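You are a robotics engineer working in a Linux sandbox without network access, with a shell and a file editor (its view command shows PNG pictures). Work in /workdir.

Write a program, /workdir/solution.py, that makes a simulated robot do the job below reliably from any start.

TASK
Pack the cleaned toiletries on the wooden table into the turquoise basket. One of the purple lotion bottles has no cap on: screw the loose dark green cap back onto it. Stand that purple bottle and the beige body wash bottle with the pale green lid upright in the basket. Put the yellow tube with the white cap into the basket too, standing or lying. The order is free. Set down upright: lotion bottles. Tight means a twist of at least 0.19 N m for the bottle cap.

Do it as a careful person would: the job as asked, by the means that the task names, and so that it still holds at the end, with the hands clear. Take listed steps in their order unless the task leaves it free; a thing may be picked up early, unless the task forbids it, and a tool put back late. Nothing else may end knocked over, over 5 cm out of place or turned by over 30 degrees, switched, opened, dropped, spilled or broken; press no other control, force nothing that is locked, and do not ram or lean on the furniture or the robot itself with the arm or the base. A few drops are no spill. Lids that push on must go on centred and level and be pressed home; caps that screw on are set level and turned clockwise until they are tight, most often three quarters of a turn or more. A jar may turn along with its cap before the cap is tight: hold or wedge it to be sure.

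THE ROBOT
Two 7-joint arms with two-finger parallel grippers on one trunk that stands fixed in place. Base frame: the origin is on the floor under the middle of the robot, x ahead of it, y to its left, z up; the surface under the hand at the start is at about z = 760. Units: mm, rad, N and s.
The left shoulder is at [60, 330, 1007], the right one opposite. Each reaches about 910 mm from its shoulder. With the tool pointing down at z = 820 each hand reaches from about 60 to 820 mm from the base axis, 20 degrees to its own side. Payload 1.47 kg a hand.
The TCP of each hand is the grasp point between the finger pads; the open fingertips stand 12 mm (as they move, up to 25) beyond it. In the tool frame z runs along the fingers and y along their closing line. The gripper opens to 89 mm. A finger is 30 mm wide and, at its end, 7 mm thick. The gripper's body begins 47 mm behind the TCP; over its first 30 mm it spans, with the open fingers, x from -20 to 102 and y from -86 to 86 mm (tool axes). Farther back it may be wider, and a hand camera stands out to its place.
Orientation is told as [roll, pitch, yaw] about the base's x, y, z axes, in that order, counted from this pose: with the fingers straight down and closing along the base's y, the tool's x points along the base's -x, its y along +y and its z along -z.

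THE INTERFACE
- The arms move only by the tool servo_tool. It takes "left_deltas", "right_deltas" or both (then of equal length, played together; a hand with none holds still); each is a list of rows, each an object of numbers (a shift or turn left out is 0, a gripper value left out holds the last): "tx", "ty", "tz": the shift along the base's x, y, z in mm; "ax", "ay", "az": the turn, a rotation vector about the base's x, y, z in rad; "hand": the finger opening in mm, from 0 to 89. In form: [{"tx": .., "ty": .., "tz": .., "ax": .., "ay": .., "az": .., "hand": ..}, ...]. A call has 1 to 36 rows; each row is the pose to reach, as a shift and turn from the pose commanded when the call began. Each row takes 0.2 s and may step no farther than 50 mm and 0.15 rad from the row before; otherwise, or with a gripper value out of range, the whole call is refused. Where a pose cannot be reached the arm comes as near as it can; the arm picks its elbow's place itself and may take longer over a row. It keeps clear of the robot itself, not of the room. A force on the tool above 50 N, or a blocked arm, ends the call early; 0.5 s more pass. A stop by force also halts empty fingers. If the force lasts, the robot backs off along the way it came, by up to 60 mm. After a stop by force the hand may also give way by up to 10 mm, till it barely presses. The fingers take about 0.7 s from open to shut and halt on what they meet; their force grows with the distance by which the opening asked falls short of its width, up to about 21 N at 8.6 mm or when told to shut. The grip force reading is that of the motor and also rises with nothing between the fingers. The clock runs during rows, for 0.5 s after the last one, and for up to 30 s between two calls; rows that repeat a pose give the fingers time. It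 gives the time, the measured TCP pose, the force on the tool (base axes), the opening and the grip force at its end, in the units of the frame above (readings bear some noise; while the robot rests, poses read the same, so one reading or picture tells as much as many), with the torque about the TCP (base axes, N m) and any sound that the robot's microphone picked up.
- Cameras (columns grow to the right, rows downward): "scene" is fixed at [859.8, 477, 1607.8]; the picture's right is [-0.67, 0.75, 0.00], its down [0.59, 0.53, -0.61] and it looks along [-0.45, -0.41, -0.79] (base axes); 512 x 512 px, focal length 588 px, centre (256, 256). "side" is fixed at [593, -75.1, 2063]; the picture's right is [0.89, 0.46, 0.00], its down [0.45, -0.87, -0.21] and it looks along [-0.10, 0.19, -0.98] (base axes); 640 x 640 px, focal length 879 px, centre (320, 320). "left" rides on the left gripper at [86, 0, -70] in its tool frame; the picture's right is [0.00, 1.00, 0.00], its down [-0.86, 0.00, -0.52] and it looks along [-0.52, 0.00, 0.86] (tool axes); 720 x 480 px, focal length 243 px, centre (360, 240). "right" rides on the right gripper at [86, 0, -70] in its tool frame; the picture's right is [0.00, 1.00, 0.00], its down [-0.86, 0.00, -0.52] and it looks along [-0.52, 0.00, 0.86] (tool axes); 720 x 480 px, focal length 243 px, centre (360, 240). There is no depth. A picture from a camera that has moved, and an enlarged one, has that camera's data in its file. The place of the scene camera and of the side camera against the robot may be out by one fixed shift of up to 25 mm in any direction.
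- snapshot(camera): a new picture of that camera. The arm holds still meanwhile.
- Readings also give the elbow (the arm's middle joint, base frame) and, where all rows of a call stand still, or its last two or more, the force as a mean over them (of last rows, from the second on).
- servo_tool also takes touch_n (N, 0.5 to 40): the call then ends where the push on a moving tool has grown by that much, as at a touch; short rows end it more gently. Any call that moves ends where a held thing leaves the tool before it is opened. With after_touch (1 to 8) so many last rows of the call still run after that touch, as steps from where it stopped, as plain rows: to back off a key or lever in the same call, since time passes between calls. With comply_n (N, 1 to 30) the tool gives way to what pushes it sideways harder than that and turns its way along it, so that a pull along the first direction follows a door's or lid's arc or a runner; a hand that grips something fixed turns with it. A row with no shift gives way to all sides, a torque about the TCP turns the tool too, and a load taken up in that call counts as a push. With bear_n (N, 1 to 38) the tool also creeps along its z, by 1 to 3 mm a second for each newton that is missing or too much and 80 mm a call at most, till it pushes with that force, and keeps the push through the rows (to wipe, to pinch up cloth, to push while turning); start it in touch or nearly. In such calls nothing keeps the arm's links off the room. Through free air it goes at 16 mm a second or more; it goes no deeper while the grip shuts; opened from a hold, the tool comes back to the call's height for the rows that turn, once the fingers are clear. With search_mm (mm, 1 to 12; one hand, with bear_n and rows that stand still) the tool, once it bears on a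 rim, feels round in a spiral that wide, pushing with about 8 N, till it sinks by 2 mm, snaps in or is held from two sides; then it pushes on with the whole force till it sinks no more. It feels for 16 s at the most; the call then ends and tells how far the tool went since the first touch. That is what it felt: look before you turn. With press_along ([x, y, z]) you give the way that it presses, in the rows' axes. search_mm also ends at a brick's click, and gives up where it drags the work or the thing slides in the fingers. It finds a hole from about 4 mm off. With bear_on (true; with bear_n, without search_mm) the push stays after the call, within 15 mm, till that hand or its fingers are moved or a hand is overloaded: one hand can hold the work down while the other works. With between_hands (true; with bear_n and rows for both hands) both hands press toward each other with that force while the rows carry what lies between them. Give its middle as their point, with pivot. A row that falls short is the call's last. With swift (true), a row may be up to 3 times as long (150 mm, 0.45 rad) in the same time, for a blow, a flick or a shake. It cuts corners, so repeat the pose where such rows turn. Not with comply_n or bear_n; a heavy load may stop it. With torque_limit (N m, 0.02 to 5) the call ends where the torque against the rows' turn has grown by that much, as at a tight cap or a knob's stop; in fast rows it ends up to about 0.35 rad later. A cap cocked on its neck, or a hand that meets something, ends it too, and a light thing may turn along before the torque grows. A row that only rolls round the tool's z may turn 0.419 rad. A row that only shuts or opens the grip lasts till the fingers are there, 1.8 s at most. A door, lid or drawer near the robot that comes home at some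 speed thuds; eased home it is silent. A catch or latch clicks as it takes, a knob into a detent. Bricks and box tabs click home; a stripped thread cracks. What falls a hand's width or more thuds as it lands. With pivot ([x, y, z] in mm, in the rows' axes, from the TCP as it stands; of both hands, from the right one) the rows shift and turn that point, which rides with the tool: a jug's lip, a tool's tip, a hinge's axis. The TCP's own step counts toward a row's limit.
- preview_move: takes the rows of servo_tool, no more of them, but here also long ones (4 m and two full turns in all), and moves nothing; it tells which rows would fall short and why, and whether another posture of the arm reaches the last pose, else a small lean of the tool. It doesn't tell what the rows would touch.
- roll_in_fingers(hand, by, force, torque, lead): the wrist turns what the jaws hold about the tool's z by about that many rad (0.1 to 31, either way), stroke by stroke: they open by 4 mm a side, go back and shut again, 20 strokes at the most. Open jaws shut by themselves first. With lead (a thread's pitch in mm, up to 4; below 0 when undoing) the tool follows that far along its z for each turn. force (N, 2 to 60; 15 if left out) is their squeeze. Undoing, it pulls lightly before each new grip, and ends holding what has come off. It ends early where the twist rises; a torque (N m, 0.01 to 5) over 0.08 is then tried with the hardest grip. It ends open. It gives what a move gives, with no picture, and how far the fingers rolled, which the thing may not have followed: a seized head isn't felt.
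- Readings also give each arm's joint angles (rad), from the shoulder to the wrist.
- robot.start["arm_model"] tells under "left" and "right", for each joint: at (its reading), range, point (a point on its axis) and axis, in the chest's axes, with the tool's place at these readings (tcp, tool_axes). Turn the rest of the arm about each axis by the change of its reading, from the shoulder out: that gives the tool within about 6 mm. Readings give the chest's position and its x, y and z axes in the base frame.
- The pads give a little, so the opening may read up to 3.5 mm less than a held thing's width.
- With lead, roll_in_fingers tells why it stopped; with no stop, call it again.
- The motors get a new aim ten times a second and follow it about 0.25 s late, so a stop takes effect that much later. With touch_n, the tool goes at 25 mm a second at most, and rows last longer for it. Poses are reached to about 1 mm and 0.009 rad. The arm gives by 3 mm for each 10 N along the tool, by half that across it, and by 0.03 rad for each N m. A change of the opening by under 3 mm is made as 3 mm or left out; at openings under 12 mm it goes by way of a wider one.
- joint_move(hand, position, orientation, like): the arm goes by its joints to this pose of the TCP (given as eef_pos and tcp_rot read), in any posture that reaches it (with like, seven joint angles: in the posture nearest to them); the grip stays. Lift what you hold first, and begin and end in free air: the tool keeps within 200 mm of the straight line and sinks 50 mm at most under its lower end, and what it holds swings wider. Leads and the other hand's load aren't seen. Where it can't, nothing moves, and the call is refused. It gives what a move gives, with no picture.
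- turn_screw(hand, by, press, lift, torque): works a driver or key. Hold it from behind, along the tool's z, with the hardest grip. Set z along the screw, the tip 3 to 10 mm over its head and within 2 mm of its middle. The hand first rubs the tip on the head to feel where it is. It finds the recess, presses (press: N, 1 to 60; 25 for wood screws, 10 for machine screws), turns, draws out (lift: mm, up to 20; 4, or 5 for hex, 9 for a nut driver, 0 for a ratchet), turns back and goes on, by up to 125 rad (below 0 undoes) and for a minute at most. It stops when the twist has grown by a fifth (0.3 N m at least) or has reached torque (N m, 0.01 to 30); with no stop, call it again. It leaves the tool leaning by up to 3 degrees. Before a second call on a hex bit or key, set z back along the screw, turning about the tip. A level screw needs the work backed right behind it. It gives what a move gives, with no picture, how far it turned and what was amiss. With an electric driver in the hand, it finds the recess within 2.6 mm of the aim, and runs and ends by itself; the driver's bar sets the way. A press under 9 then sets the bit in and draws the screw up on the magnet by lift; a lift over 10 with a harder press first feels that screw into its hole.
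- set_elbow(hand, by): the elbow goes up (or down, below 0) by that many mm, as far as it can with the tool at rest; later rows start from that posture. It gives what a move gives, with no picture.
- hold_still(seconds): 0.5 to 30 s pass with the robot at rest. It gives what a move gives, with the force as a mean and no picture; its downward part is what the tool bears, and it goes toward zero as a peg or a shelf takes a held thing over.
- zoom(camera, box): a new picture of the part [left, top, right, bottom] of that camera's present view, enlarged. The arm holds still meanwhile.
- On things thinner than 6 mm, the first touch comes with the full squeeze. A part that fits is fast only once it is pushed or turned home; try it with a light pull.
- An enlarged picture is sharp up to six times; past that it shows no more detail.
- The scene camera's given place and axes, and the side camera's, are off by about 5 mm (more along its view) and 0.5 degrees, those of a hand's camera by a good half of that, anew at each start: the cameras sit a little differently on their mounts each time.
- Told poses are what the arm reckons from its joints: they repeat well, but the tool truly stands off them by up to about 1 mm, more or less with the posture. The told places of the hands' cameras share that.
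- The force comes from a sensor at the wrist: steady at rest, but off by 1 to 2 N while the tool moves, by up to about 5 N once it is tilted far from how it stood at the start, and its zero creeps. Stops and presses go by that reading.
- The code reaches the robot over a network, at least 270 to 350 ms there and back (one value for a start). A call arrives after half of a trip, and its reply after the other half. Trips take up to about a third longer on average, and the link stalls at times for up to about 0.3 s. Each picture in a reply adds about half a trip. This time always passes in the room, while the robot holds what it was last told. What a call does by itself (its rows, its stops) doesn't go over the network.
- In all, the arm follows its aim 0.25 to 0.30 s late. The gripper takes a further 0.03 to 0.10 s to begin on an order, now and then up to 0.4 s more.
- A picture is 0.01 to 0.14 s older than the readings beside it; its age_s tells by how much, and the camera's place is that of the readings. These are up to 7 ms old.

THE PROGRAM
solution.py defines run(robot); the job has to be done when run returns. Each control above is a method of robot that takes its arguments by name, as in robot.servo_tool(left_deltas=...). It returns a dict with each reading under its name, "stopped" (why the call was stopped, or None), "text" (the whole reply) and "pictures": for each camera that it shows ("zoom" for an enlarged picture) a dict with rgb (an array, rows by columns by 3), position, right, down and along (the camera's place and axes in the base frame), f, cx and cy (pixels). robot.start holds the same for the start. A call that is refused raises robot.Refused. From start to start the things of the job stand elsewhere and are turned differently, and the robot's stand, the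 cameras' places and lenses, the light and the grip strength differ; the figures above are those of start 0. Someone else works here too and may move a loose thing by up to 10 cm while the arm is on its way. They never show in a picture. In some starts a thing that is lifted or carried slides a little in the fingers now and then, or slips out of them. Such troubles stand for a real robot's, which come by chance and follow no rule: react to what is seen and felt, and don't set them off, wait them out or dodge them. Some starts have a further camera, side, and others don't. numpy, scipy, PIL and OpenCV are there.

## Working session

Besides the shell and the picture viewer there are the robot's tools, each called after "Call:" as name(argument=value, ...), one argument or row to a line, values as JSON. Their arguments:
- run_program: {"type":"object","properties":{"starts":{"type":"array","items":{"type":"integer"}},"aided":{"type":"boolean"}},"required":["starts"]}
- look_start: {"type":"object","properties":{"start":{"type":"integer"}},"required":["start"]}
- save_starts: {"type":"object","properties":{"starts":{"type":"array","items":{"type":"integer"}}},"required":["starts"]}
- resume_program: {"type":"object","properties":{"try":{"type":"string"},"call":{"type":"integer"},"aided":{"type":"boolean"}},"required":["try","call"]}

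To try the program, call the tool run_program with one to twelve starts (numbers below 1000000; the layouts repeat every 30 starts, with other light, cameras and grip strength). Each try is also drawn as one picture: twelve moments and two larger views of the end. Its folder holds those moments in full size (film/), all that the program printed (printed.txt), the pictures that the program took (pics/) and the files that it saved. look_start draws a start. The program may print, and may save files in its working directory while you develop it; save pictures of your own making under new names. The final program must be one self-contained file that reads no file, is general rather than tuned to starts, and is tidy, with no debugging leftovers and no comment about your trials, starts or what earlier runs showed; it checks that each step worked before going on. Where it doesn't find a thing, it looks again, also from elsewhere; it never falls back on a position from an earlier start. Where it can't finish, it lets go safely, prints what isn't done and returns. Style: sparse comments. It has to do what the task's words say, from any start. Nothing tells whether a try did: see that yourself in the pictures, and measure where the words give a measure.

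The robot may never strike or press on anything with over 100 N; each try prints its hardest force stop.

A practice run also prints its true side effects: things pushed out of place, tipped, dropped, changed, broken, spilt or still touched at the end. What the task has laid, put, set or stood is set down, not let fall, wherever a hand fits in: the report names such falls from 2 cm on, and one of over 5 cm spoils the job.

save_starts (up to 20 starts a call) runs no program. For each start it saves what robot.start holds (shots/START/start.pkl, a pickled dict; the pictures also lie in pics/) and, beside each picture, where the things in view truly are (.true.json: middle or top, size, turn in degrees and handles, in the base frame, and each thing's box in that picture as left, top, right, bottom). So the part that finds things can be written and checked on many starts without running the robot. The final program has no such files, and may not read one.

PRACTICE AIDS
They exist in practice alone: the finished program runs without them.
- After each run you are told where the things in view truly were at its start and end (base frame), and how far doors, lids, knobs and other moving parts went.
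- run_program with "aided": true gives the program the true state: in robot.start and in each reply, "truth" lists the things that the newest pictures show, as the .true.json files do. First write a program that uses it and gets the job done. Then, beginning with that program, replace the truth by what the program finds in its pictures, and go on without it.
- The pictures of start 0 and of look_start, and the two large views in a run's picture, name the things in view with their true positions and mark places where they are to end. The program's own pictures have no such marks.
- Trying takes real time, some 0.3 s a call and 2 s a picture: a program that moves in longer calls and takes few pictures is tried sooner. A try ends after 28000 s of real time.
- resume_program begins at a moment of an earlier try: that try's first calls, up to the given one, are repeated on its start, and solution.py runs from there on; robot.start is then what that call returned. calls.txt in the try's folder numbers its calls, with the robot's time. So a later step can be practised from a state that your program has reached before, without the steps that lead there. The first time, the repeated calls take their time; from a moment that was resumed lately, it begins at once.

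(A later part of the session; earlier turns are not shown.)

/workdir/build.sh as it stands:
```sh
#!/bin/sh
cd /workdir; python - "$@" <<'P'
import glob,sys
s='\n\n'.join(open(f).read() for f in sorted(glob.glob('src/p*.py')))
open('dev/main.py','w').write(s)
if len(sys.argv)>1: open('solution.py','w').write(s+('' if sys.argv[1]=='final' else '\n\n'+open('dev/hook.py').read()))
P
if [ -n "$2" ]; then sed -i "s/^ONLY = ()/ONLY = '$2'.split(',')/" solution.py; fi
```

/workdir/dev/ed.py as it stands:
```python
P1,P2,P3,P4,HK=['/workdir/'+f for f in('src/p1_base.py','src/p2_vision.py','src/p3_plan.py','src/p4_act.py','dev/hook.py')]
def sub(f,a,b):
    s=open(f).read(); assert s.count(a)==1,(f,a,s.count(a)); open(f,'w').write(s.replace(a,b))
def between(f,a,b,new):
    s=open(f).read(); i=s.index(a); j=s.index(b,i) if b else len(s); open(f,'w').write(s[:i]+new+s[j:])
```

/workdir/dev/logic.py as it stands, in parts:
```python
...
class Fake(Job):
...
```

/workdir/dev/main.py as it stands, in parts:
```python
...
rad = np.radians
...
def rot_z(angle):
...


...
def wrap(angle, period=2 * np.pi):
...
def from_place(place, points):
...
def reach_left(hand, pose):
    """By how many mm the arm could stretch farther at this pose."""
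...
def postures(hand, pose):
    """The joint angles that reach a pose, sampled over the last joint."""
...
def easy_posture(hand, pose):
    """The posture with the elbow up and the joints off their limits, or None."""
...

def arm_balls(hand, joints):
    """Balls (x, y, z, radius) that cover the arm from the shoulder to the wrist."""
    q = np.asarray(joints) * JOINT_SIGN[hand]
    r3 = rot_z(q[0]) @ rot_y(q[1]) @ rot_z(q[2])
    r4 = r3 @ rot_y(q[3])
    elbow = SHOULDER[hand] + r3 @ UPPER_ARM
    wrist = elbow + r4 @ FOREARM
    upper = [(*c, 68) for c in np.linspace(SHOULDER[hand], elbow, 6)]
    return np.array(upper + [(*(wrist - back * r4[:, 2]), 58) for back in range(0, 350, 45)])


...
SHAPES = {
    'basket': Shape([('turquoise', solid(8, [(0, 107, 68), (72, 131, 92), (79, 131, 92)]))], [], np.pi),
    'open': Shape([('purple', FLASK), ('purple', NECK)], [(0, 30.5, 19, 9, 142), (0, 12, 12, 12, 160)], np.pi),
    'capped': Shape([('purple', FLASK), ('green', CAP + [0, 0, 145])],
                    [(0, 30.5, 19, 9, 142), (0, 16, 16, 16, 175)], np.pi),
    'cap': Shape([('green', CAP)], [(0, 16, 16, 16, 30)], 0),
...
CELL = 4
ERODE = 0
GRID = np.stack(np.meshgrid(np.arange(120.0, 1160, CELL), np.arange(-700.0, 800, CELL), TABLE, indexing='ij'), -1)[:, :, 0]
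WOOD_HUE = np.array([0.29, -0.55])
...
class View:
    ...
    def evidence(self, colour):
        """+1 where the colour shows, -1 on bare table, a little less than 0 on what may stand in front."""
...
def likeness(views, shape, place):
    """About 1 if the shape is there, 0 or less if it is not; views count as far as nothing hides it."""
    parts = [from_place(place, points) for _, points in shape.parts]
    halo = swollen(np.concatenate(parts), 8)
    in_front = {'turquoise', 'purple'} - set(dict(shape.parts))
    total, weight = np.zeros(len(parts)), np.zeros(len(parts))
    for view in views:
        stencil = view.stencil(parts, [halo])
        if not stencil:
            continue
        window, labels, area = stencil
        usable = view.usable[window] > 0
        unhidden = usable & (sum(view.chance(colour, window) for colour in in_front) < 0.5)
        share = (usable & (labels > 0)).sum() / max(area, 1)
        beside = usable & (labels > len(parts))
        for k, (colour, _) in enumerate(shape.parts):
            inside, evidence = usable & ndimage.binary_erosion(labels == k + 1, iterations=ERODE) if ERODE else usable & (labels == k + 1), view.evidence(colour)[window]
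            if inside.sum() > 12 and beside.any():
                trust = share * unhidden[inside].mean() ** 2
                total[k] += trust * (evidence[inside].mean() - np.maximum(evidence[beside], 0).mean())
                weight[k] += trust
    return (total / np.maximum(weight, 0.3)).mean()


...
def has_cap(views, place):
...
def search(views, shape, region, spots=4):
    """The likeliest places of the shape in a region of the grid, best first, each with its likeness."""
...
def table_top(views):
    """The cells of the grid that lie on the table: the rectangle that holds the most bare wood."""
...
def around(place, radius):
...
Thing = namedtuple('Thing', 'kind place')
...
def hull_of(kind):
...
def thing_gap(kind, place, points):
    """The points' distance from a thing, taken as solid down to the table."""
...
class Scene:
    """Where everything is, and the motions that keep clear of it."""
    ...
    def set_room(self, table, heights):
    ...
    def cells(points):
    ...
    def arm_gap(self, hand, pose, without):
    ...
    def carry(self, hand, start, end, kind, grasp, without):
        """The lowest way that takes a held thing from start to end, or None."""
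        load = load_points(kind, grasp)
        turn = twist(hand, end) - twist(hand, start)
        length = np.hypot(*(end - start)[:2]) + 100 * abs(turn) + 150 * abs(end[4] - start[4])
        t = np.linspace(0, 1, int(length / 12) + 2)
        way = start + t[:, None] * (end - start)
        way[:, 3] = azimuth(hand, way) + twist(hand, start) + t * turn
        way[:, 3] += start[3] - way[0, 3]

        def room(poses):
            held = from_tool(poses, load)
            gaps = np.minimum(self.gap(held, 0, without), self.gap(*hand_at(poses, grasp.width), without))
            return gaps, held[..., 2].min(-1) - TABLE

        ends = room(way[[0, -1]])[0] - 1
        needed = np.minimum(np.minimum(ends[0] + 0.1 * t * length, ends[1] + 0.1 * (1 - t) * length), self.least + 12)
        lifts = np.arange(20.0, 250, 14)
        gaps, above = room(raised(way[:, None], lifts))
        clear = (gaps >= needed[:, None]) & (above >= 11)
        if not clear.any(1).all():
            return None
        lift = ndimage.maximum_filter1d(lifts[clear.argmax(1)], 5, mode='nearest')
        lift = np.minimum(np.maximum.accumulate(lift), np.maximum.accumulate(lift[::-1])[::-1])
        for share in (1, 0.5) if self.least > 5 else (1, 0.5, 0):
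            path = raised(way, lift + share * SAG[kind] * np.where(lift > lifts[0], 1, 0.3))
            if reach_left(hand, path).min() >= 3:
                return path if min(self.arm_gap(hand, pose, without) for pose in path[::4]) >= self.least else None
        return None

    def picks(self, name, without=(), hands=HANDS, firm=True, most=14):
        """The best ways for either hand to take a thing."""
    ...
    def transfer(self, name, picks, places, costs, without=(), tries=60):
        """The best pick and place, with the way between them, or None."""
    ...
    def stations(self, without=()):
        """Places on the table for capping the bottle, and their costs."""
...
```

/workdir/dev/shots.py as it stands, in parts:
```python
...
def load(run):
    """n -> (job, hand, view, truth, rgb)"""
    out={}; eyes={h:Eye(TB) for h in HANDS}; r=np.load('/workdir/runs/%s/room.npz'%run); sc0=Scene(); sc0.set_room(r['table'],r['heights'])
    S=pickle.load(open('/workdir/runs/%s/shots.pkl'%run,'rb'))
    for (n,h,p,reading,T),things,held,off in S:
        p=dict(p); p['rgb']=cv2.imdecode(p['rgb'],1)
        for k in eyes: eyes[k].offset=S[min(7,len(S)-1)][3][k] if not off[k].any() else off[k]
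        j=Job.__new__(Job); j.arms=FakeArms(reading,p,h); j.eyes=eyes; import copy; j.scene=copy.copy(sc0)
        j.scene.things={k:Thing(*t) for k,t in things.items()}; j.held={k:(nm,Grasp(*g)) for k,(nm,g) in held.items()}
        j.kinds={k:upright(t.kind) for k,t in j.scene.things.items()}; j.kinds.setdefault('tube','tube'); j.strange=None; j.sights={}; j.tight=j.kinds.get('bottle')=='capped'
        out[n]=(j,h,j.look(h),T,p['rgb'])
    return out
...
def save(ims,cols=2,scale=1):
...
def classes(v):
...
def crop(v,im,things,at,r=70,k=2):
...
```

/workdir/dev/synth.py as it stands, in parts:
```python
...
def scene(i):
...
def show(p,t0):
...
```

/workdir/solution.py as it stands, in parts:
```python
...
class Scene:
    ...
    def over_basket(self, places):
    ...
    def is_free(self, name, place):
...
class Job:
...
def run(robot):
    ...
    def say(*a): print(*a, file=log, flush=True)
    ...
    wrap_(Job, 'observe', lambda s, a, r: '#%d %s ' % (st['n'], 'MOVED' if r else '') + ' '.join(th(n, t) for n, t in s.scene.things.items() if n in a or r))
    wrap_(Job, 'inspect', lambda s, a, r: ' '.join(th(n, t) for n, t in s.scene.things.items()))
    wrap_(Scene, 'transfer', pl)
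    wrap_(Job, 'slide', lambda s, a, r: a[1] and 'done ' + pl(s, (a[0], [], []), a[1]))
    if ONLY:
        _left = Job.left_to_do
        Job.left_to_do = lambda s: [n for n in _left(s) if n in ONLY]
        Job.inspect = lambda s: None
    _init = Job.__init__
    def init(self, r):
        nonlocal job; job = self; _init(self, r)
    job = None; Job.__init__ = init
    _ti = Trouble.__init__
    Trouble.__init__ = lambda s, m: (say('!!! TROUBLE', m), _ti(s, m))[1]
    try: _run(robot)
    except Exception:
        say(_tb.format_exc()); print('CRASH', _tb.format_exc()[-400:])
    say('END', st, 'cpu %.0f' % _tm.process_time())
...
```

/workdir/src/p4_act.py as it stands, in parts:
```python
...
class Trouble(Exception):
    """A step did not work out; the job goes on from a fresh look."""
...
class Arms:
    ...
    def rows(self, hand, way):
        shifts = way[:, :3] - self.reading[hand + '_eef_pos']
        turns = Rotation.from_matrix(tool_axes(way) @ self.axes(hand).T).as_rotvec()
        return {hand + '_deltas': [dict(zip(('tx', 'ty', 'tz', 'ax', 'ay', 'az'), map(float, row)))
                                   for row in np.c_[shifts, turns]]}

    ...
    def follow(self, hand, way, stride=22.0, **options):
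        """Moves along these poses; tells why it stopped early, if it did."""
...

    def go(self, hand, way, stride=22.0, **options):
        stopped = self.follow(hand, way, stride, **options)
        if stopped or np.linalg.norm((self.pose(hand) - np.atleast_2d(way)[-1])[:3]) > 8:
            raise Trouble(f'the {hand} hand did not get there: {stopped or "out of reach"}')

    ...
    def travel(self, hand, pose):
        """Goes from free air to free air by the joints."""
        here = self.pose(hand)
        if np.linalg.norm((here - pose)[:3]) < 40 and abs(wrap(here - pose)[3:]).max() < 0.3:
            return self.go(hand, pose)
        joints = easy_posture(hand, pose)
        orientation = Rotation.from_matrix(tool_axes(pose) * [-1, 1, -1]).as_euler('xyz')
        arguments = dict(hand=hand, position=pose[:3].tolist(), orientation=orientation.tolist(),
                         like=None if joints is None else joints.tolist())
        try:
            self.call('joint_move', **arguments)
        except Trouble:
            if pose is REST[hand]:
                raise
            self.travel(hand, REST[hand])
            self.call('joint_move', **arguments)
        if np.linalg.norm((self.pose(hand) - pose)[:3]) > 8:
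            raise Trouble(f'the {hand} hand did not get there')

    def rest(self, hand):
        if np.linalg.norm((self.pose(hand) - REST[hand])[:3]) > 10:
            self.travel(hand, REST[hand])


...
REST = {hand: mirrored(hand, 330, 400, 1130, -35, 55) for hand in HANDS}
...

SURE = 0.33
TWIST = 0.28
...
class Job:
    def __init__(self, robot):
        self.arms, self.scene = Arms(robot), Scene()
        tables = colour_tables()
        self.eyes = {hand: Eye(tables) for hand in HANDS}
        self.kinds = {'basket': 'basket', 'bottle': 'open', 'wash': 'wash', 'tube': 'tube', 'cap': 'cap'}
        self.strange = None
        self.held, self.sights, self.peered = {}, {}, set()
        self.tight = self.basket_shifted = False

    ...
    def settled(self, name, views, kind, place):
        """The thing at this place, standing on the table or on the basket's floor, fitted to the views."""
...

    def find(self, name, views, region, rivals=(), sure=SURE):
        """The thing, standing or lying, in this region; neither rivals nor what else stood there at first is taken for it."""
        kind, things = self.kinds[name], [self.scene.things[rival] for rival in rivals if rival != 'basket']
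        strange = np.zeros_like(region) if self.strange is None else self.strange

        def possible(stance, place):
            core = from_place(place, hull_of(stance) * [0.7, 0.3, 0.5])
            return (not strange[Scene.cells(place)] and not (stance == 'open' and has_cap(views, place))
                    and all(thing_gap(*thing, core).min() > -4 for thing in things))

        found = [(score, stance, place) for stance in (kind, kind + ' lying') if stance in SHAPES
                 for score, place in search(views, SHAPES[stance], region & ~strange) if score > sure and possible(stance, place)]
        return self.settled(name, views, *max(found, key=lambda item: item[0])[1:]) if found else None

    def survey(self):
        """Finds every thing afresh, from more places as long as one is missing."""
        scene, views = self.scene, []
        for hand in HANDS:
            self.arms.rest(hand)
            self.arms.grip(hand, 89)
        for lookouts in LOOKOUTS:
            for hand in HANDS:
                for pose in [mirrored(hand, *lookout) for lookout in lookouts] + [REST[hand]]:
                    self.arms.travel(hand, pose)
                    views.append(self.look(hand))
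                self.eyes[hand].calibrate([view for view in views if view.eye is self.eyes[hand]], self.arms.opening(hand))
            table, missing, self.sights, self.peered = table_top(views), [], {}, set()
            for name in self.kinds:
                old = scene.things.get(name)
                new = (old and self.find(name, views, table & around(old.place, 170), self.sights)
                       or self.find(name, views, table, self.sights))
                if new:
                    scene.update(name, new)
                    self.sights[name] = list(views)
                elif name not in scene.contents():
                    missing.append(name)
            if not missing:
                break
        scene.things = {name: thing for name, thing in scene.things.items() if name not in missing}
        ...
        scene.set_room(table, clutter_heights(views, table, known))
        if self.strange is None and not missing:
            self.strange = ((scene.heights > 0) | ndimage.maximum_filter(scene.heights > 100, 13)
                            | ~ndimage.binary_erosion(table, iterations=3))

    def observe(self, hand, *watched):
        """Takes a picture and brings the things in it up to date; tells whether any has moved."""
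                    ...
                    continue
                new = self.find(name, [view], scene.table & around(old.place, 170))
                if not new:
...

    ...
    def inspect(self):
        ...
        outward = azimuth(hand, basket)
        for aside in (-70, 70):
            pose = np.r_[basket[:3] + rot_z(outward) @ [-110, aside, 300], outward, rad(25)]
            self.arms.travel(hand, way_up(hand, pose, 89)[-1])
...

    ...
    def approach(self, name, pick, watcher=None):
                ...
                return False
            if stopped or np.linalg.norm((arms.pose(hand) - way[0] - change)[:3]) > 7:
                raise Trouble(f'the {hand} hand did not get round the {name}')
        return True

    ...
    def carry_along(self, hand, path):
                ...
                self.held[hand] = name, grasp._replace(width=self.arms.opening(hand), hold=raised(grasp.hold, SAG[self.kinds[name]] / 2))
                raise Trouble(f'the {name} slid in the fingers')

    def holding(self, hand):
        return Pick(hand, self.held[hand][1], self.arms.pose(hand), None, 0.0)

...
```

```bash
cd /workdir/dev && cat > t26.py <<'E'
from shots import *
import re
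ims=[]
for run in ('017_start26','017_start27','017_start63'):
    L=open('../runs/%s/log.txt'%run).read(); i=L.index('!!! TROUBLE the tube was not'); n=int(re.findall(r'^(\d+) ',L[:i],re.M)[-1])
    S=load(run); ks=[k for k in S if k<=n+1][-2:]; views=[S[k][2] for k in ks]; j,h,v,T,rgb=S[ks[-1]]
    tp=j.scene.things['tube'].place; b=j.scene.things['basket'].place
    for e in (0,1):
        main.ERODE=e; print(run,ks,round(likeness(views,SHAPES['tube'],tp),2),[round(likeness([v],SHAPES['tube'],tp),2) for v in views],[(round(s,2),p.round()) for s,p in search(views,SHAPES['tube'],around(b,120))[:2]],tp.round())
    for k in ks:
        j,h,v,T,rgb=S[k]; ims+=[crop(v,rgb,[j.scene.things['tube']],b,90,2),crop(v,classes(v),[],b,90,2)]
save(ims,4)
E
python t26.py
```

```text
017_start26 [131, 133] 0.69 [np.float64(0.69), np.float64(0.69)] [(np.float64(0.72), array([475., 134., 760.,   5.])), (np.float64(0.72), array([475., 134., 760.,   5.]))] [476. 135. 764.   5.]
017_start26 [131, 133] 0.75 [np.float64(0.75), np.float64(0.75)] [(np.float64(0.79), array([475., 134., 760.,   5.])), (np.float64(0.79), array([475., 134., 760.,   5.]))] [476. 135. 764.   5.]
017_start27 [143, 145] 0.62 [np.float64(0.58), np.float64(0.65)] [(np.float64(0.65), array([751., 230., 760.,   0.])), (np.float64(0.65), array([751., 230., 760.,   0.]))] [752. 230. 764.   7.]
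017_start27 [143, 145] 0.68 [np.float64(0.64), np.float64(0.72)] [(np.float64(0.71), array([751., 230., 760.,   0.])), (np.float64(0.71), array([751., 230., 760.,   0.]))] [752. 230. 764.   7.]
017_start63 [146, 148] 0.67 [np.float64(0.65), np.float64(0.69)] [(np.float64(0.71), array([754., 239., 760.,   0.])), (np.float64(0.7), array([755., 239., 760.,   0.]))] [755. 237. 764.   7.]
017_start63 [146, 148] 0.74 [np.float64(0.71), np.float64(0.77)] [(np.float64(0.78), array([754., 239., 760.,   0.])), (np.float64(0.77), array([755., 239., 760.,   0.]))] [755. 237. 764.   7.]
```

View /workdir/view/a.png

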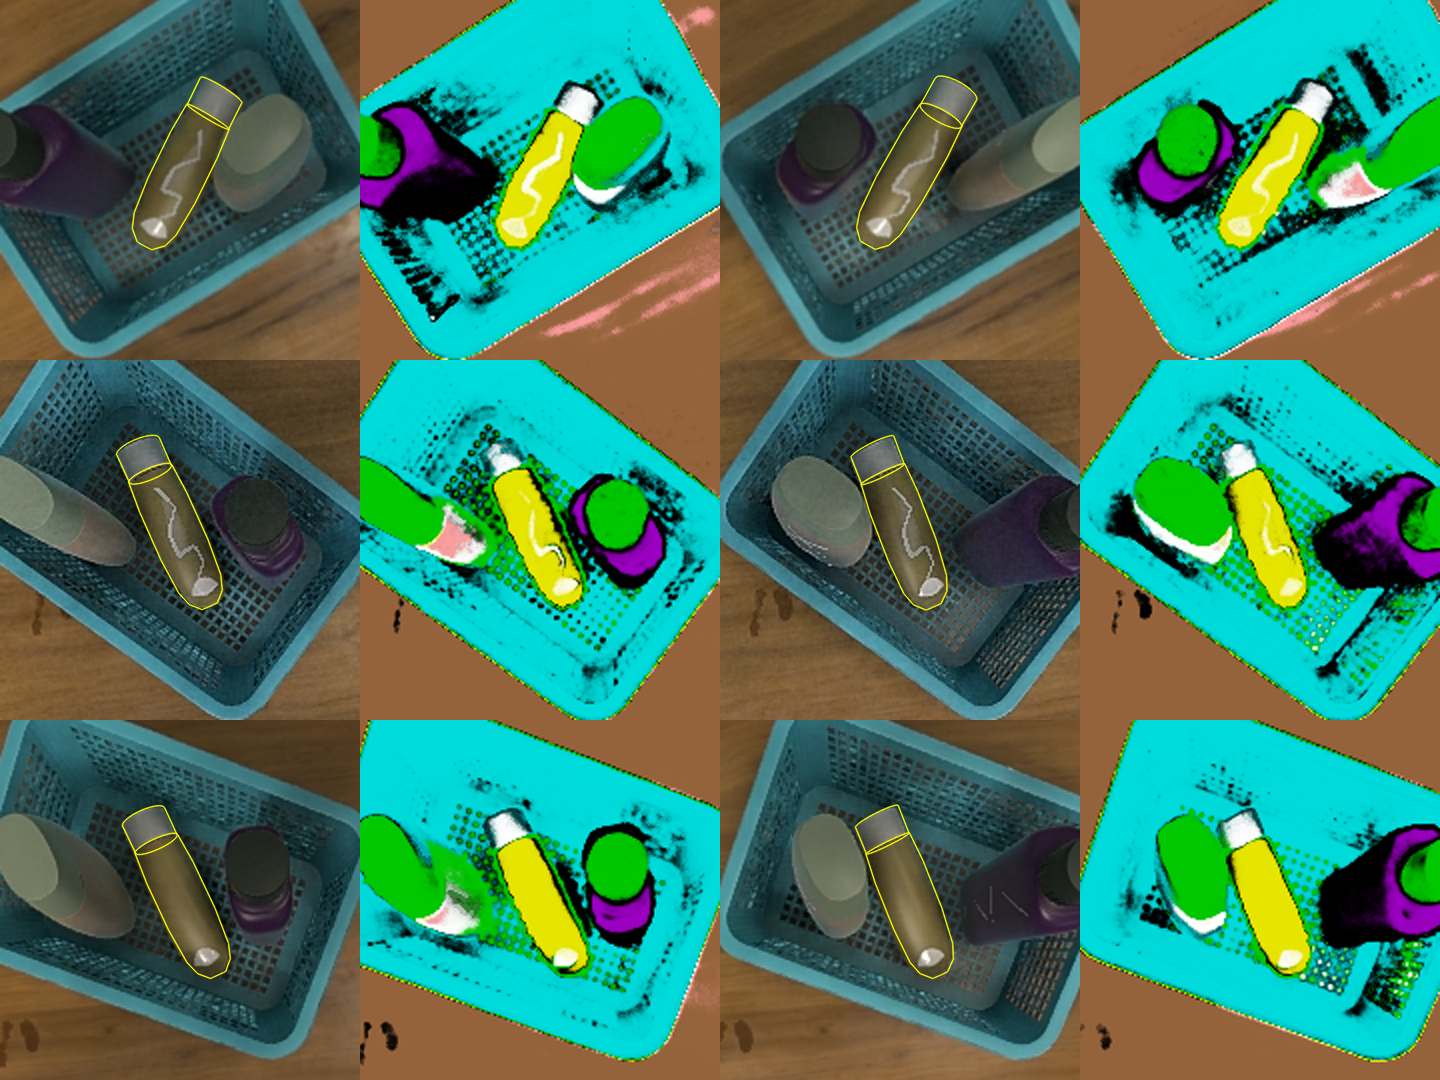

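```bash
cd /workdir/dev && cat > t26.py <<'E'
from shots import *
import re
for run in sys.argv[1:]:
    S=load(run); L=open('../runs/%s/log.txt'%run).read()
    if 'tube was not' in L:
        i=L.index('!!! TROUBLE the tube was not'); n=int(re.findall(r'^(\d+) ',L[:i],re.M)[-1]); ks=[k for k in S if k<=n+1][-2:]
    else: ks=list(S)[-2:]
    views=[S[k][2] for k in ks]; j,h,v,T,rgb=S[ks[-1]]
    b=j.scene.things['basket'].place
    for e in (1,):
      main.ERODE=e; s=run
      for name,kind in (('bottle','capped'),('wash','wash')):
        tp=j.scene.things[name].place
        s+=' | %s at own place %.2f'%(name,likeness(views,SHAPES[kind],tp))
        for k in (kind,kind+' lying'):
            sc,p=search(views,SHAPES[k],around(b,120))[0]; s+=' %s %.2f d%.0f'%(k[-5:],sc,np.hypot(*(p-tp)[:2]))
      print(s,flush=True)
E
(python t26.py $(cd ../runs; ls -d 016_start*) > /tmp/s1.txt & python t26.py $(cd ../runs; ls -d 017_start* | grep -v 28) > /tmp/s2.txt; wait); cat /tmp/s1.txt /tmp/s2.txt
```

```text
016_start11 | bottle at own place 0.52 apped 0.55 d2 lying 0.29 d32 | wash at own place 0.56 wash 0.51 d2 lying 0.15 d21
016_start12 | bottle at own place 0.48 apped 0.52 d1 lying 0.29 d32 | wash at own place 0.52 wash 0.52 d3 lying 0.26 d22
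016_start13 | bottle at own place 0.59 apped 0.62 d2 lying 0.34 d20 | wash at own place 0.57 wash 0.61 d4 lying 0.23 d39
016_start14 | bottle at own place 0.50 apped 0.57 d2 lying 0.27 d31 | wash at own place 0.45 wash 0.49 d3 lying 0.33 d23
016_start15 | bottle at own place 0.53 apped 0.56 d1 lying 0.29 d34 | wash at own place 0.53 wash 0.57 d2 lying 0.17 d6
016_start17 | bottle at own place 0.45 apped 0.57 d7 lying 0.26 d24 | wash at own place 0.43 wash 0.52 d4 lying 0.32 d128
016_start19 | bottle at own place 0.58 apped 0.60 d1 lying 0.31 d28 | wash at own place 0.40 wash 0.47 d5 lying 0.32 d20
016_start24 | bottle at own place 0.52 apped 0.57 d1 lying 0.29 d43 | wash at own place 0.65 wash 0.64 d3 lying 0.44 d4
016_start25 | bottle at own place 0.55 apped 0.60 d1 lying 0.12 d37 | wash at own place 0.54 wash 0.54 d1 lying 0.11 d17
016_start9 | bottle at own place 0.57 apped 0.62 d2 lying 0.29 d40 | wash at own place 0.53 wash 0.53 d2 lying 0.36 d14
017_start26 | bottle at own place 0.58 apped 0.62 d1 lying 0.30 d44 | wash at own place 0.44 wash 0.48 d2 lying 0.53 d19
017_start27 | bottle at own place 0.64 apped 0.65 d1 lying 0.19 d24 | wash at own place 0.49 wash 0.55 d5 lying 0.57 d19
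017_start29 | bottle at own place 0.57 apped 0.60 d3 lying 0.29 d44 | wash at own place 0.41 wash 0.55 d4 lying 0.57 d15
017_start32 | bottle at own place 0.62 apped 0.66 d3 lying 0.23 d41 | wash at own place 0.54 wash 0.56 d3 lying 0.45 d154
017_start60 | bottle at own place 0.48 apped 0.56 d3 lying 0.25 d33 | wash at own place 0.47 wash 0.44 d4 lying 0.30 d8
017_start61 | bottle at own place 0.65 apped 0.70 d1 lying 0.23 d26 | wash at own place 0.58 wash 0.58 d1 lying 0.40 d16
017_start63 | bottle at own place 0.60 apped 0.66 d2 lying 0.24 d37 | wash at own place 0.42 wash 0.51 d4 lying 0.56 d17
017_start64 | bottle at own place 0.50 apped 0.55 d1 lying 0.28 d35 | wash at own place 0.62 wash 0.63 d2 lying 0.45 d192
017_start65 | bottle at own place 0.58 apped 0.62 d3 lying 0.34 d22 | wash at own place 0.37 wash 0.47 d7 lying 0.25 d11
```

```bash
cd /workdir/dev && sed -i "s|s+=' %s %.2f d%.0f'%(k\[-5:\],sc,np.hypot(\*(p-tp)\[:2\]))|s+=' %s %.2f o%.1f'%(k[-5:],sc,overlap(views,SHAPES[k],p)/1e6)|; s|s+=' \| %s at own place %.2f'%(name,likeness(views,SHAPES\[kind\],tp))|s+=' \|'|" t26.py && (python t26.py $(cd ../runs; ls -d 016_start*) > /tmp/s1.txt & python t26.py $(cd ../runs; ls -d 017_start* | grep -v 28) > /tmp/s2.txt; wait); cat /tmp/s1.txt /tmp/s2.txt; grep -l "lying" ../runs/*/log.txt
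```

```text
016_start11 | apped 0.55 o1.5 lying 0.29 o0.5 | wash 0.51 o1.4 lying 0.15 o1.2
016_start12 | apped 0.52 o1.3 lying 0.29 o0.4 | wash 0.52 o1.5 lying 0.26 o1.3
016_start13 | apped 0.62 o1.8 lying 0.34 o0.8 | wash 0.61 o1.7 lying 0.23 o1.4
016_start14 | apped 0.57 o1.3 lying 0.27 o0.5 | wash 0.49 o1.6 lying 0.33 o1.5
016_start15 | apped 0.56 o1.6 lying 0.29 o0.5 | wash 0.57 o1.6 lying 0.17 o1.5
016_start17 | apped 0.57 o1.5 lying 0.26 o0.4 | wash 0.52 o1.4 lying 0.32 o0.4
016_start19 | apped 0.60 o1.4 lying 0.31 o0.5 | wash 0.47 o1.5 lying 0.32 o1.4
016_start24 | apped 0.57 o1.6 lying 0.29 o0.4 | wash 0.64 o1.4 lying 0.44 o1.1
016_start25 | apped 0.60 o1.0 lying 0.12 o0.1 | wash 0.54 o1.7 lying 0.11 o1.4
016_start9 | apped 0.62 o1.5 lying 0.29 o0.6 | wash 0.53 o1.5 lying 0.36 o1.4
017_start26 | apped 0.62 o1.4 lying 0.30 o0.5 | wash 0.48 o1.3 lying 0.53 o1.1
017_start27 | apped 0.65 o1.5 lying 0.19 o0.5 | wash 0.55 o1.5 lying 0.57 o1.4
017_start29 | apped 0.60 o1.6 lying 0.29 o0.6 | wash 0.55 o1.5 lying 0.57 o1.4
017_start32 | apped 0.66 o1.5 lying 0.23 o0.5 | wash 0.56 o1.7 lying 0.45 o0.6
017_start60 | apped 0.56 o1.4 lying 0.25 o0.3 | wash 0.44 o1.3 lying 0.30 o1.2
017_start61 | apped 0.70 o1.5 lying 0.23 o0.5 | wash 0.58 o1.9 lying 0.40 o1.7
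017_start63 | apped 0.66 o1.3 lying 0.24 o0.4 | wash 0.51 o1.5 lying 0.56 o1.4
017_start64 | apped 0.55 o1.5 lying 0.28 o0.4 | wash 0.63 o1.4 lying 0.45 o0.5
017_start65 | apped 0.62 o1.9 lying 0.34 o0.9 | wash 0.47 o1.6 lying 0.25 o1.6
../runs/009_start8/log.txt
```

```bash
cd /workdir/dev && python - <<'E'
from ed import *
sub(P2,"""            inside, evidence = usable & ndimage.binary_erosion(labels == k + 1, iterations=ERODE) if ERODE else usable & (labels == k + 1), view.evidence(colour)[window]
""","""            inside, evidence = usable & ndimage.binary_erosion(labels == k + 1), view.evidence(colour)[window]
""")
sub(P2,"ERODE = 0\n","")
between(P4,"    def find(self","    def survey(self)",'''    def find(self, name, views, region, rivals=(), sure=SURE):
        """The thing, standing or lying, in this region and clear of its rivals, or None."""
        kind, things = self.kinds[name], [self.scene.things[rival] for rival in rivals if rival != 'basket']
        if kind == 'capped':
            region = region & ~self.foreign

        def possible(stance, place):
            core = from_place(place, hull_of(stance) * [0.7, 0.3, 0.5])
            return (region[Scene.cells(place)] and not (stance == 'open' and has_cap(views, place))
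                    and all(thing_gap(*thing, core).min() > -4 for thing in things))

        found = [(score - 0.1 * (stance != kind) - 0.15 * self.foreign[Scene.cells(place)], stance, place)
                 for stance in (kind, kind + ' lying') if stance in SHAPES
                 for score, place in search(views, SHAPES[stance], region) if score > sure and possible(stance, place)]
        score, *best = max(found, key=lambda item: item[0], default=[0])
        return self.settled(name, views, *best) if score > sure - 0.05 else None

''')
sub(P4,"""        self.strange = None
""","""        self.foreign = np.zeros(GRID.shape[:2], bool)  # where the things stand that are no part of the job
""")
sub(P4,"""            table, missing, self.sights, self.peered = table_top(views), [], {}, set()
""","""            table, missing, self.sights, self.peered = table_top(views), [], {}, set()
            inner = ndimage.binary_erosion(table, iterations=3)
""")
sub(P4,"""                new = (old and self.find(name, views, table & around(old.place, 170), self.sights)
                       or self.find(name, views, table, self.sights))""","""                new = (old and self.find(name, views, inner & around(old.place, 170), self.sights)
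                       or self.find(name, views, inner, self.sights))""")
between(P4,"        if self.strange is None and not missing:","    def observe(","""        if not missing and not self.tight:
            self.foreign = (scene.heights > 0) | ndimage.maximum_filter(scene.heights > 100, 13)

""")
sub(P4,"self.find(name, [view], scene.table & around(old.place, 170))","self.find(name, [view], (scene.edge > 12) & around(old.place, 170))")
sub(P4,"SURE = 0.33","SURE = 0.4")
sub(P4,"""        for aside in (-70, 70):
            pose = np.r_[basket[:3] + rot_z(outward) @ [-110, aside, 300], outward, rad(25)]""","""        for back, aside, tilt in ((90, -80, 25), (90, 80, 25), (190, 0, 45)):
            pose = np.r_[basket[:3] + rot_z(outward) @ [-back, aside, 300], outward, rad(tilt)]""")
# first row: level a leaning tool in small steps
sub(P4,"""        return {hand + '_deltas': [dict(zip(('tx', 'ty', 'tz', 'ax', 'ay', 'az'), map(float, row)))
                                   for row in np.c_[shifts, turns]]}""","""        rows = np.c_[shifts, turns]
        lead_in = np.linspace(0, rows[0], int(np.linalg.norm(turns[0]) / 0.125) + 2)[1:-1]
        return {hand + '_deltas': [dict(zip(('tx', 'ty', 'tz', 'ax', 'ay', 'az'), map(float, row)))
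                                   for row in (*lead_in, *rows)]}""")
sub(P4,"""    def go(self, hand, way, stride=22.0, **options):
        stopped = self.follow(hand, way, stride, **options)
        if stopped or np.linalg.norm((self.pose(hand) - np.atleast_2d(way)[-1])[:3]) > 8:
""","""    def is_at(self, hand, pose):
        error = self.pose(hand) - pose
        return np.linalg.norm(error[:3]) < 7 and abs(wrap(error[3:])).max() < 0.12

    def go(self, hand, way, stride=22.0, **options):
        stopped = self.follow(hand, way, stride, **options)
        if stopped or not self.is_at(hand, np.atleast_2d(way)[-1]):
""")
sub(P4,"""        if np.linalg.norm((self.pose(hand) - pose)[:3]) > 8:
            raise Trouble(f'the {hand} hand did not get there')""","""        if not self.is_at(hand, pose):
            raise Trouble(f'the {hand} hand did not get there')""")
sub(P4,"""        if np.linalg.norm((self.pose(hand) - REST[hand])[:3]) > 10:
""","""        if not self.is_at(hand, REST[hand]):
""")
sub(P4,"""            if stopped or np.linalg.norm((arms.pose(hand) - way[0] - change)[:3]) > 7:
""","""            if stopped or not arms.is_at(hand, way[0] + change):
""")
sub(P4,"""                raise Trouble(f'the {name} slid in the fingers')
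""","""                raise Trouble(f'the {name} slid in the fingers')
        if not self.arms.is_at(hand, path[-1]):
            raise Trouble(f'the {name} could not be carried all the way')
""")
sub('/workdir/dev/shots.py',"j.strange=None","j.foreign=np.zeros(GRID.shape[:2],bool)")
E
grep -n "strange" ../src/p4_act.py; grep -h "out of reach" ../runs/01[67]*/log.txt | cut -c1-60,150-330 | head -20
```

```text
88 202s servo r  (584.0 5.6 903.1 97 45) o36.8 F [-0.2, -0.1an: row 4 (row 4: the arm is stretched; short by 3.0 mm and 0.087 rad)']
89 204s servo r  (584.2 5.8 903.6 97 45) o36.8 F [-0.2, -0.2an: row 1 (row 1: the arm is stretched; short by 3.0 mm and 0.087 rad)']
91 205s servo r {'touch_n': 4} (583.0 6.0 903.5 98 45) o36.8 as the arm can: row 1 (row 1: the arm is stretched; short by 3.0 mm and 0.087 rad)']
92 207s servo r {'touch_n': 2.5} (579.3 6.3 900.2 99 45) o36ar as the arm can: row 3 (row 3: the arm is stretched; short by 4.0 mm and 0.035 rad)']
96 216s servo r  (577.5 6.1 921.4 99 45) o48.0 F [-0.1, -0.1an: row 3 (row 3: the arm is stretched; short by 11.0 mm and 0.0 rad)']
```

```bash
cd /workdir && ./build.sh dev && cd dev && cat > t61.py <<'E'
from shots import *
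S=pickle.load(open('/workdir/runs/017_start61/shots.pkl','rb'))
for (n,h,p,reading,T),things,held,off in S:
    if 76<n<92: print(n,h,reading['right_joint angles'],reading['right_tcp_rot'])
np.set_printoptions(precision=2,suppress=True)
for p in ([601.5,-24.4,903,40,45],[589.5,-2.6,903,82,45],[584,5.6,903,97,45],[578,15,903,115,45],[574,26,903,134,45]):
    p=np.array(p,float); p[3:]=rad(p[3:]); q=postures('right',p); print(reach_left('right',p).round(1),easy_posture('right',p),len(q),'q7',np.unique(q[:,6].round(1)))
E
python t61.py
```

```text
79 right [0.637, 0.091, -0.096, 1.967, -0.819, 0.536, 1.169] [0.002, 0.785, 3.121]
81 right [0.752, 0.182, -0.255, 2.042, -0.991, 0.384, 1.363] [0.002, 0.783, 3.135]
83 right [0.806, 0.4, -0.361, 2.023, -1.415, 0.23, 1.859] [-0.005, 0.792, 3.129]
90 right [0.351, 1.265, -0.405, 0.475, -1.962, -1.449, 1.501] [0.002, 0.786, -1.44]
252.3 [-0.09  0.38  0.55  2.23 -0.3  -0.17 -0.04] 329 q7 [-3.  -2.9 -2.8 -2.7 -2.6 -2.5 -2.4 -2.3 -2.2 -2.1 -1.6 -1.5 -1.4 -1.3
 -1.2 -1.1 -1.  -0.9 -0.8 -0.7 -0.6 -0.5 -0.4 -0.3 -0.2 -0.1 -0.   0.1
  0.2  0.3  0.4  0.5  0.6  0.7  0.8  0.9  1.   1.4  1.5  1.6  1.7  1.8
  1.9  2.   2.1  2.2  2.3  2.4  2.5  2.6  2.7  3. ]
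190.0 [ 0.31  0.39  0.09  1.89  1.08  0.72 -1.84] 175 q7 [-1.9 -1.8 -1.7 -1.6 -1.5 -1.4 -1.3 -1.2 -1.1 -1.  -0.9 -0.8 -0.7 -0.6
 -0.5 -0.4  1.3  1.4  1.5  1.6  1.7  1.8  1.9  2.   2.1  2.2  2.3  2.4
  2.5  2.6  2.7]
151.5 [ 0.28  0.49  0.09  1.74  0.93  0.96 -1.92] 121 q7 [-2.  -1.9 -1.8 -1.7 -1.6 -1.5 -1.4 -1.3 -1.2 -1.1 -1.  -0.9 -0.8 -0.7
  1.4  1.5  1.6  1.9  2.   2.1]
99.0 [ 0.23  0.64  0.14  1.48  0.75  1.22 -2.  ] 92 q7 [-2.2 -2.1 -2.  -1.9 -1.8 -1.7 -1.6 -1.5 -1.4 -1.3 -1.2 -1.1 -1. ]
39.7 [ 0.26  0.87  0.16  1.08  0.6   1.55 -2.08] 88 q7 [-2.3 -2.2 -2.1 -2.  -1.9 -1.8 -1.7 -1.6 -1.5 -1.4 -1.3]
```

```bash
cd /workdir/dev && python - <<'E'
from ed import *
sub(P1,"def arm_balls(hand, joints):",'''def is_smooth(hand, path):
    """Whether the arm can follow these poses without having to change its posture."""
    joints = easy_posture(hand, path[0])
    for pose in path[1:]:
        options = postures(hand, pose)
        if joints is None or not len(options):
            return False
        steps = np.linalg.norm(options - joints, axis=1)
        if steps.min() > 1.5:
            return False
        joints = options[steps.argmin()]
    return True


def arm_balls(hand, joints):''')
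sub(P3,"""                return path if min(self.arm_gap(hand, pose, without) for pose in path[::4]) >= self.least else None
""","""                clear = min(self.arm_gap(hand, pose, without) for pose in path[::4]) >= self.least
                return path if clear and (self.least < 5 or is_smooth(hand, path)) else None
""")
E
cd .. && ./build.sh dev && cd dev && cat > t61b.py <<'E'
from logic import *
import main,pickle
from collections import Counter
C=Counter(); f=main.is_smooth
def g(h,p):
    r=f(h,p); C[r]+=1; return r
main.is_smooth=g
S=pickle.load(open('/workdir/runs/017_start61/shots.pkl','rb')); room=np.load('../runs/017_start61/room.npz')
things=[s[1] for s in S if s[0][0]==79][0]
sc=Scene(); sc.things={n:Thing(*t) for n,t in things.items()}; sc.set_room(room['table'],room['heights'])
t0=time.time(); print(show(sc.transfer('bottle',sc.picks('bottle'),*sc.stations()),t0),C)
for i in map(int,sys.argv[1:]):
    C.clear(); print(i,Fake(scene(i)).go(),dict(C),flush=True)
E
(python t61b.py $(seq 0 14) > /tmp/s1.txt & python t61b.py $(seq 15 29) > /tmp/s2.txt; wait); cat /tmp/s1.txt /tmp/s2.txt | cut -c1-220
```

```text
r c2/19 x-2 h0 t15 o65 ->(570,30,134) lift32 0s Counter({False: 1, True: 1})
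0 ok t:lB(c10) w:lB(c5) b:lT(c21) SCREW b:lB(c4) 3s {True: 5}
1 ok t:rT(c17) t:lB(c4) w:lB(c6) b:rT(c19) SCREW b:rB(c4) 6s {True: 6, False: 1}
2 ok t:rT(c13) t:lB(c10) w:lB(c6) b:rT(c14) SCREW b:lB(c7) 5s {True: 6}
3 ok t:rT(c10) t:lB(c5) w:lB(c5) b:rT(c22) SCREW b:rB(c5) 6s {True: 6, False: 1}
4 ok t:lB(c14) w:lB(c5) b:rT(c11) SCREW b:lB(c3) 3s {True: 5}
5 ok t:rB(c14) w:lB(c4) b:lT(c8) SCREW b:lB(c11) 3s {True: 5}
6 ok t:rT(c20) t:lB(c5) w:lB(c8) b:rT(c19) SCREW b:lB(c3) 5s {True: 6}
7 ok t:rT(c15) t:lB(c10) w:lB(c5) b:lT(c22) SCREW b:lB(c3) 5s {True: 6}
8 ok t:lB(c7) w:lB(c6) b:lT(c22) SCREW b:lB(c2) 3s {True: 5}
9 ok b:rT(c9) [tu r push x-75 t50 reach30 d(-17 42 -51) c11] t:rT(c15) t:lB(c6) w:lB(c7) SCREW b:lB(c3) 7s {True: 6}
10 ok t:lB(c7) w:lB(c6) b:rT(c15) SCREW b:lB(c3) 4s {True: 5}
11 ok [tu l push x-76 t60 reach17 d(3 8 -12) c40] [tu l pull x-51 t63 reach4 d(-117 -56 0) c11] t:lB(c18) w:lB(c7) b:lT(c21) SCREW b:lB(c10) 4s {True: 5}
12 ok b:rT(c13) t:rT(c11) t:lB(c4) w:lB(c5) b:lT(c9) SCREW b:lB(c3) 9s {True: 9}
13 ok b:rT(c15) t:rB(c24) w:lB(c9) b:lT(c12) SCREW b:rT(c9) b:lB(c5) 6s {True: 8, False: 1}
14 ok w:rT(c2) t:lB(c6) w:lB(c6) b:rT(c13) SCREW b:lB(c9) 9s {True: 7}
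r c2/19 x-2 h0 t15 o65 ->(570,30,134) lift32 0s Counter({False: 1, True: 1})
15 ok t:rT(c10) t:lB(c5) w:lB(c7) b:lT(c14) SCREW b:lB(c2) 6s {True: 6}
16 ok t:rT(c28) t:lB(c20) w:lB(c13) b:lT(c10) SCREW b:rT(c12) b:lB(c9) 5s {True: 7, False: 1}
17 ok [ba l push x90 t20 reach196 d(-33 8 0) c0] [tu r push x-76 t60 reach8 d(-5 8 -14) c33] [tu r pull x-49 t56 reach4 d(-97 -87 0) c9] t:rT(c8) t:lB(c5) w:lB(c6) b:rT(c12) SCREW b:rB(c6) 7s {True: 6}
18 ok t:rT(c12) t:lB(c10) w:lB(c4) b:rT(c17) SCREW b:lB(c7) 4s {True: 6}
19 ok [ba l push! x90 t20 reach278 d(-34 0 0) c0] [tu l pull! x-41 t48 reach3 d(-29 127 0) c13] t:lT(c15) t:lB(c5) w:rB(c5) b:lT(c17) SCREW b:lB(c3) 10s {True: 6}
20 ok t:rB(c15) w:lB(c4) b:lT(c10) SCREW b:rB(c4) 3s {True: 5}
21 ok t:lB(c6) w:lB(c5) b:rT(c24) SCREW b:lB(c3) 3s {True: 5}
22 ok t:rT(c11) t:lB(c5) w:rB(c12) b:rT(c11) SCREW b:lB(c3) 6s {True: 6, False: 1}
23 ok t:rT(c9) t:lB(c5) w:lB(c6) b:rT(c16) SCREW b:lB(c9) 6s {True: 6}
24 ok t:rT(c10) t:lB(c5) w:lB(c5) b:lT(c20) SCREW b:lB(c3) 6s {True: 6}
25 ok t:lB(c9) w:lB(c5) b:rT(c11) SCREW b:lB(c3) 3s {True: 5}
26 ok t:lB(c11) w:lB(c5) b:rT(c28) SCREW b:lB(c4) 3s {True: 5, False: 2}
27 ok t:rT(c21) t:lB(c5) w:lB(c5) b:rT(c15) SCREW b:rB(c4) 5s {True: 6}
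28 ok t:lB(c13) w:lB(c5) SCREW b:lB(c8) 2s {True: 4}
29 ok [tu r push! x-82 t60 reach48 d(1 -42 55) c19] t:rT(c15) t:lB(c5) w:lB(c5) b:rT(c10) SCREW b:rB(c4) 9s {True: 6}
```

```bash
cd /workdir/dev && python - <<'E'
from ed import *
sub(HK,"ONLY = ()\n","ONLY = ()\nFAKE = 0\n")
sub(HK,"    _init = Job.__init__\n","""    if FAKE:
        _survey = Job.survey; rng = np.random.default_rng(int(abs(robot.start['pictures']['left']['rgb'].astype(int).sum())))
        def survey(s):
            _survey(s)
            if st.get('faked'): return
            st['faked'] = 1
            for n in rng.choice(list(s.scene.things), FAKE, replace=False):
                t = s.scene.things[n]
                for _ in range(200):
                    a = rng.uniform(0, 6.3); p = t.place + np.r_[rot_z(a)[:, 0] * rng.uniform(30, 100), rng.uniform(-.4, .4)]
                    if s.scene.is_free(n, p) and (n == 'basket' or not s.scene.over_basket(p)) and p[0] < 880: break
                else: continue
                s.scene.things[n] = t._replace(place=p); s.sights[n] = []
                say('   EVENT fake', n, np.round(p - t.place, 1))
        Job.survey = survey
    _init = Job.__init__
""")
E
cd .. && ./build.sh dev && sed -i 's/^FAKE = 0/FAKE = 2/' solution.py && python -c "import solution" && echo ok
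```

```text
ok
```

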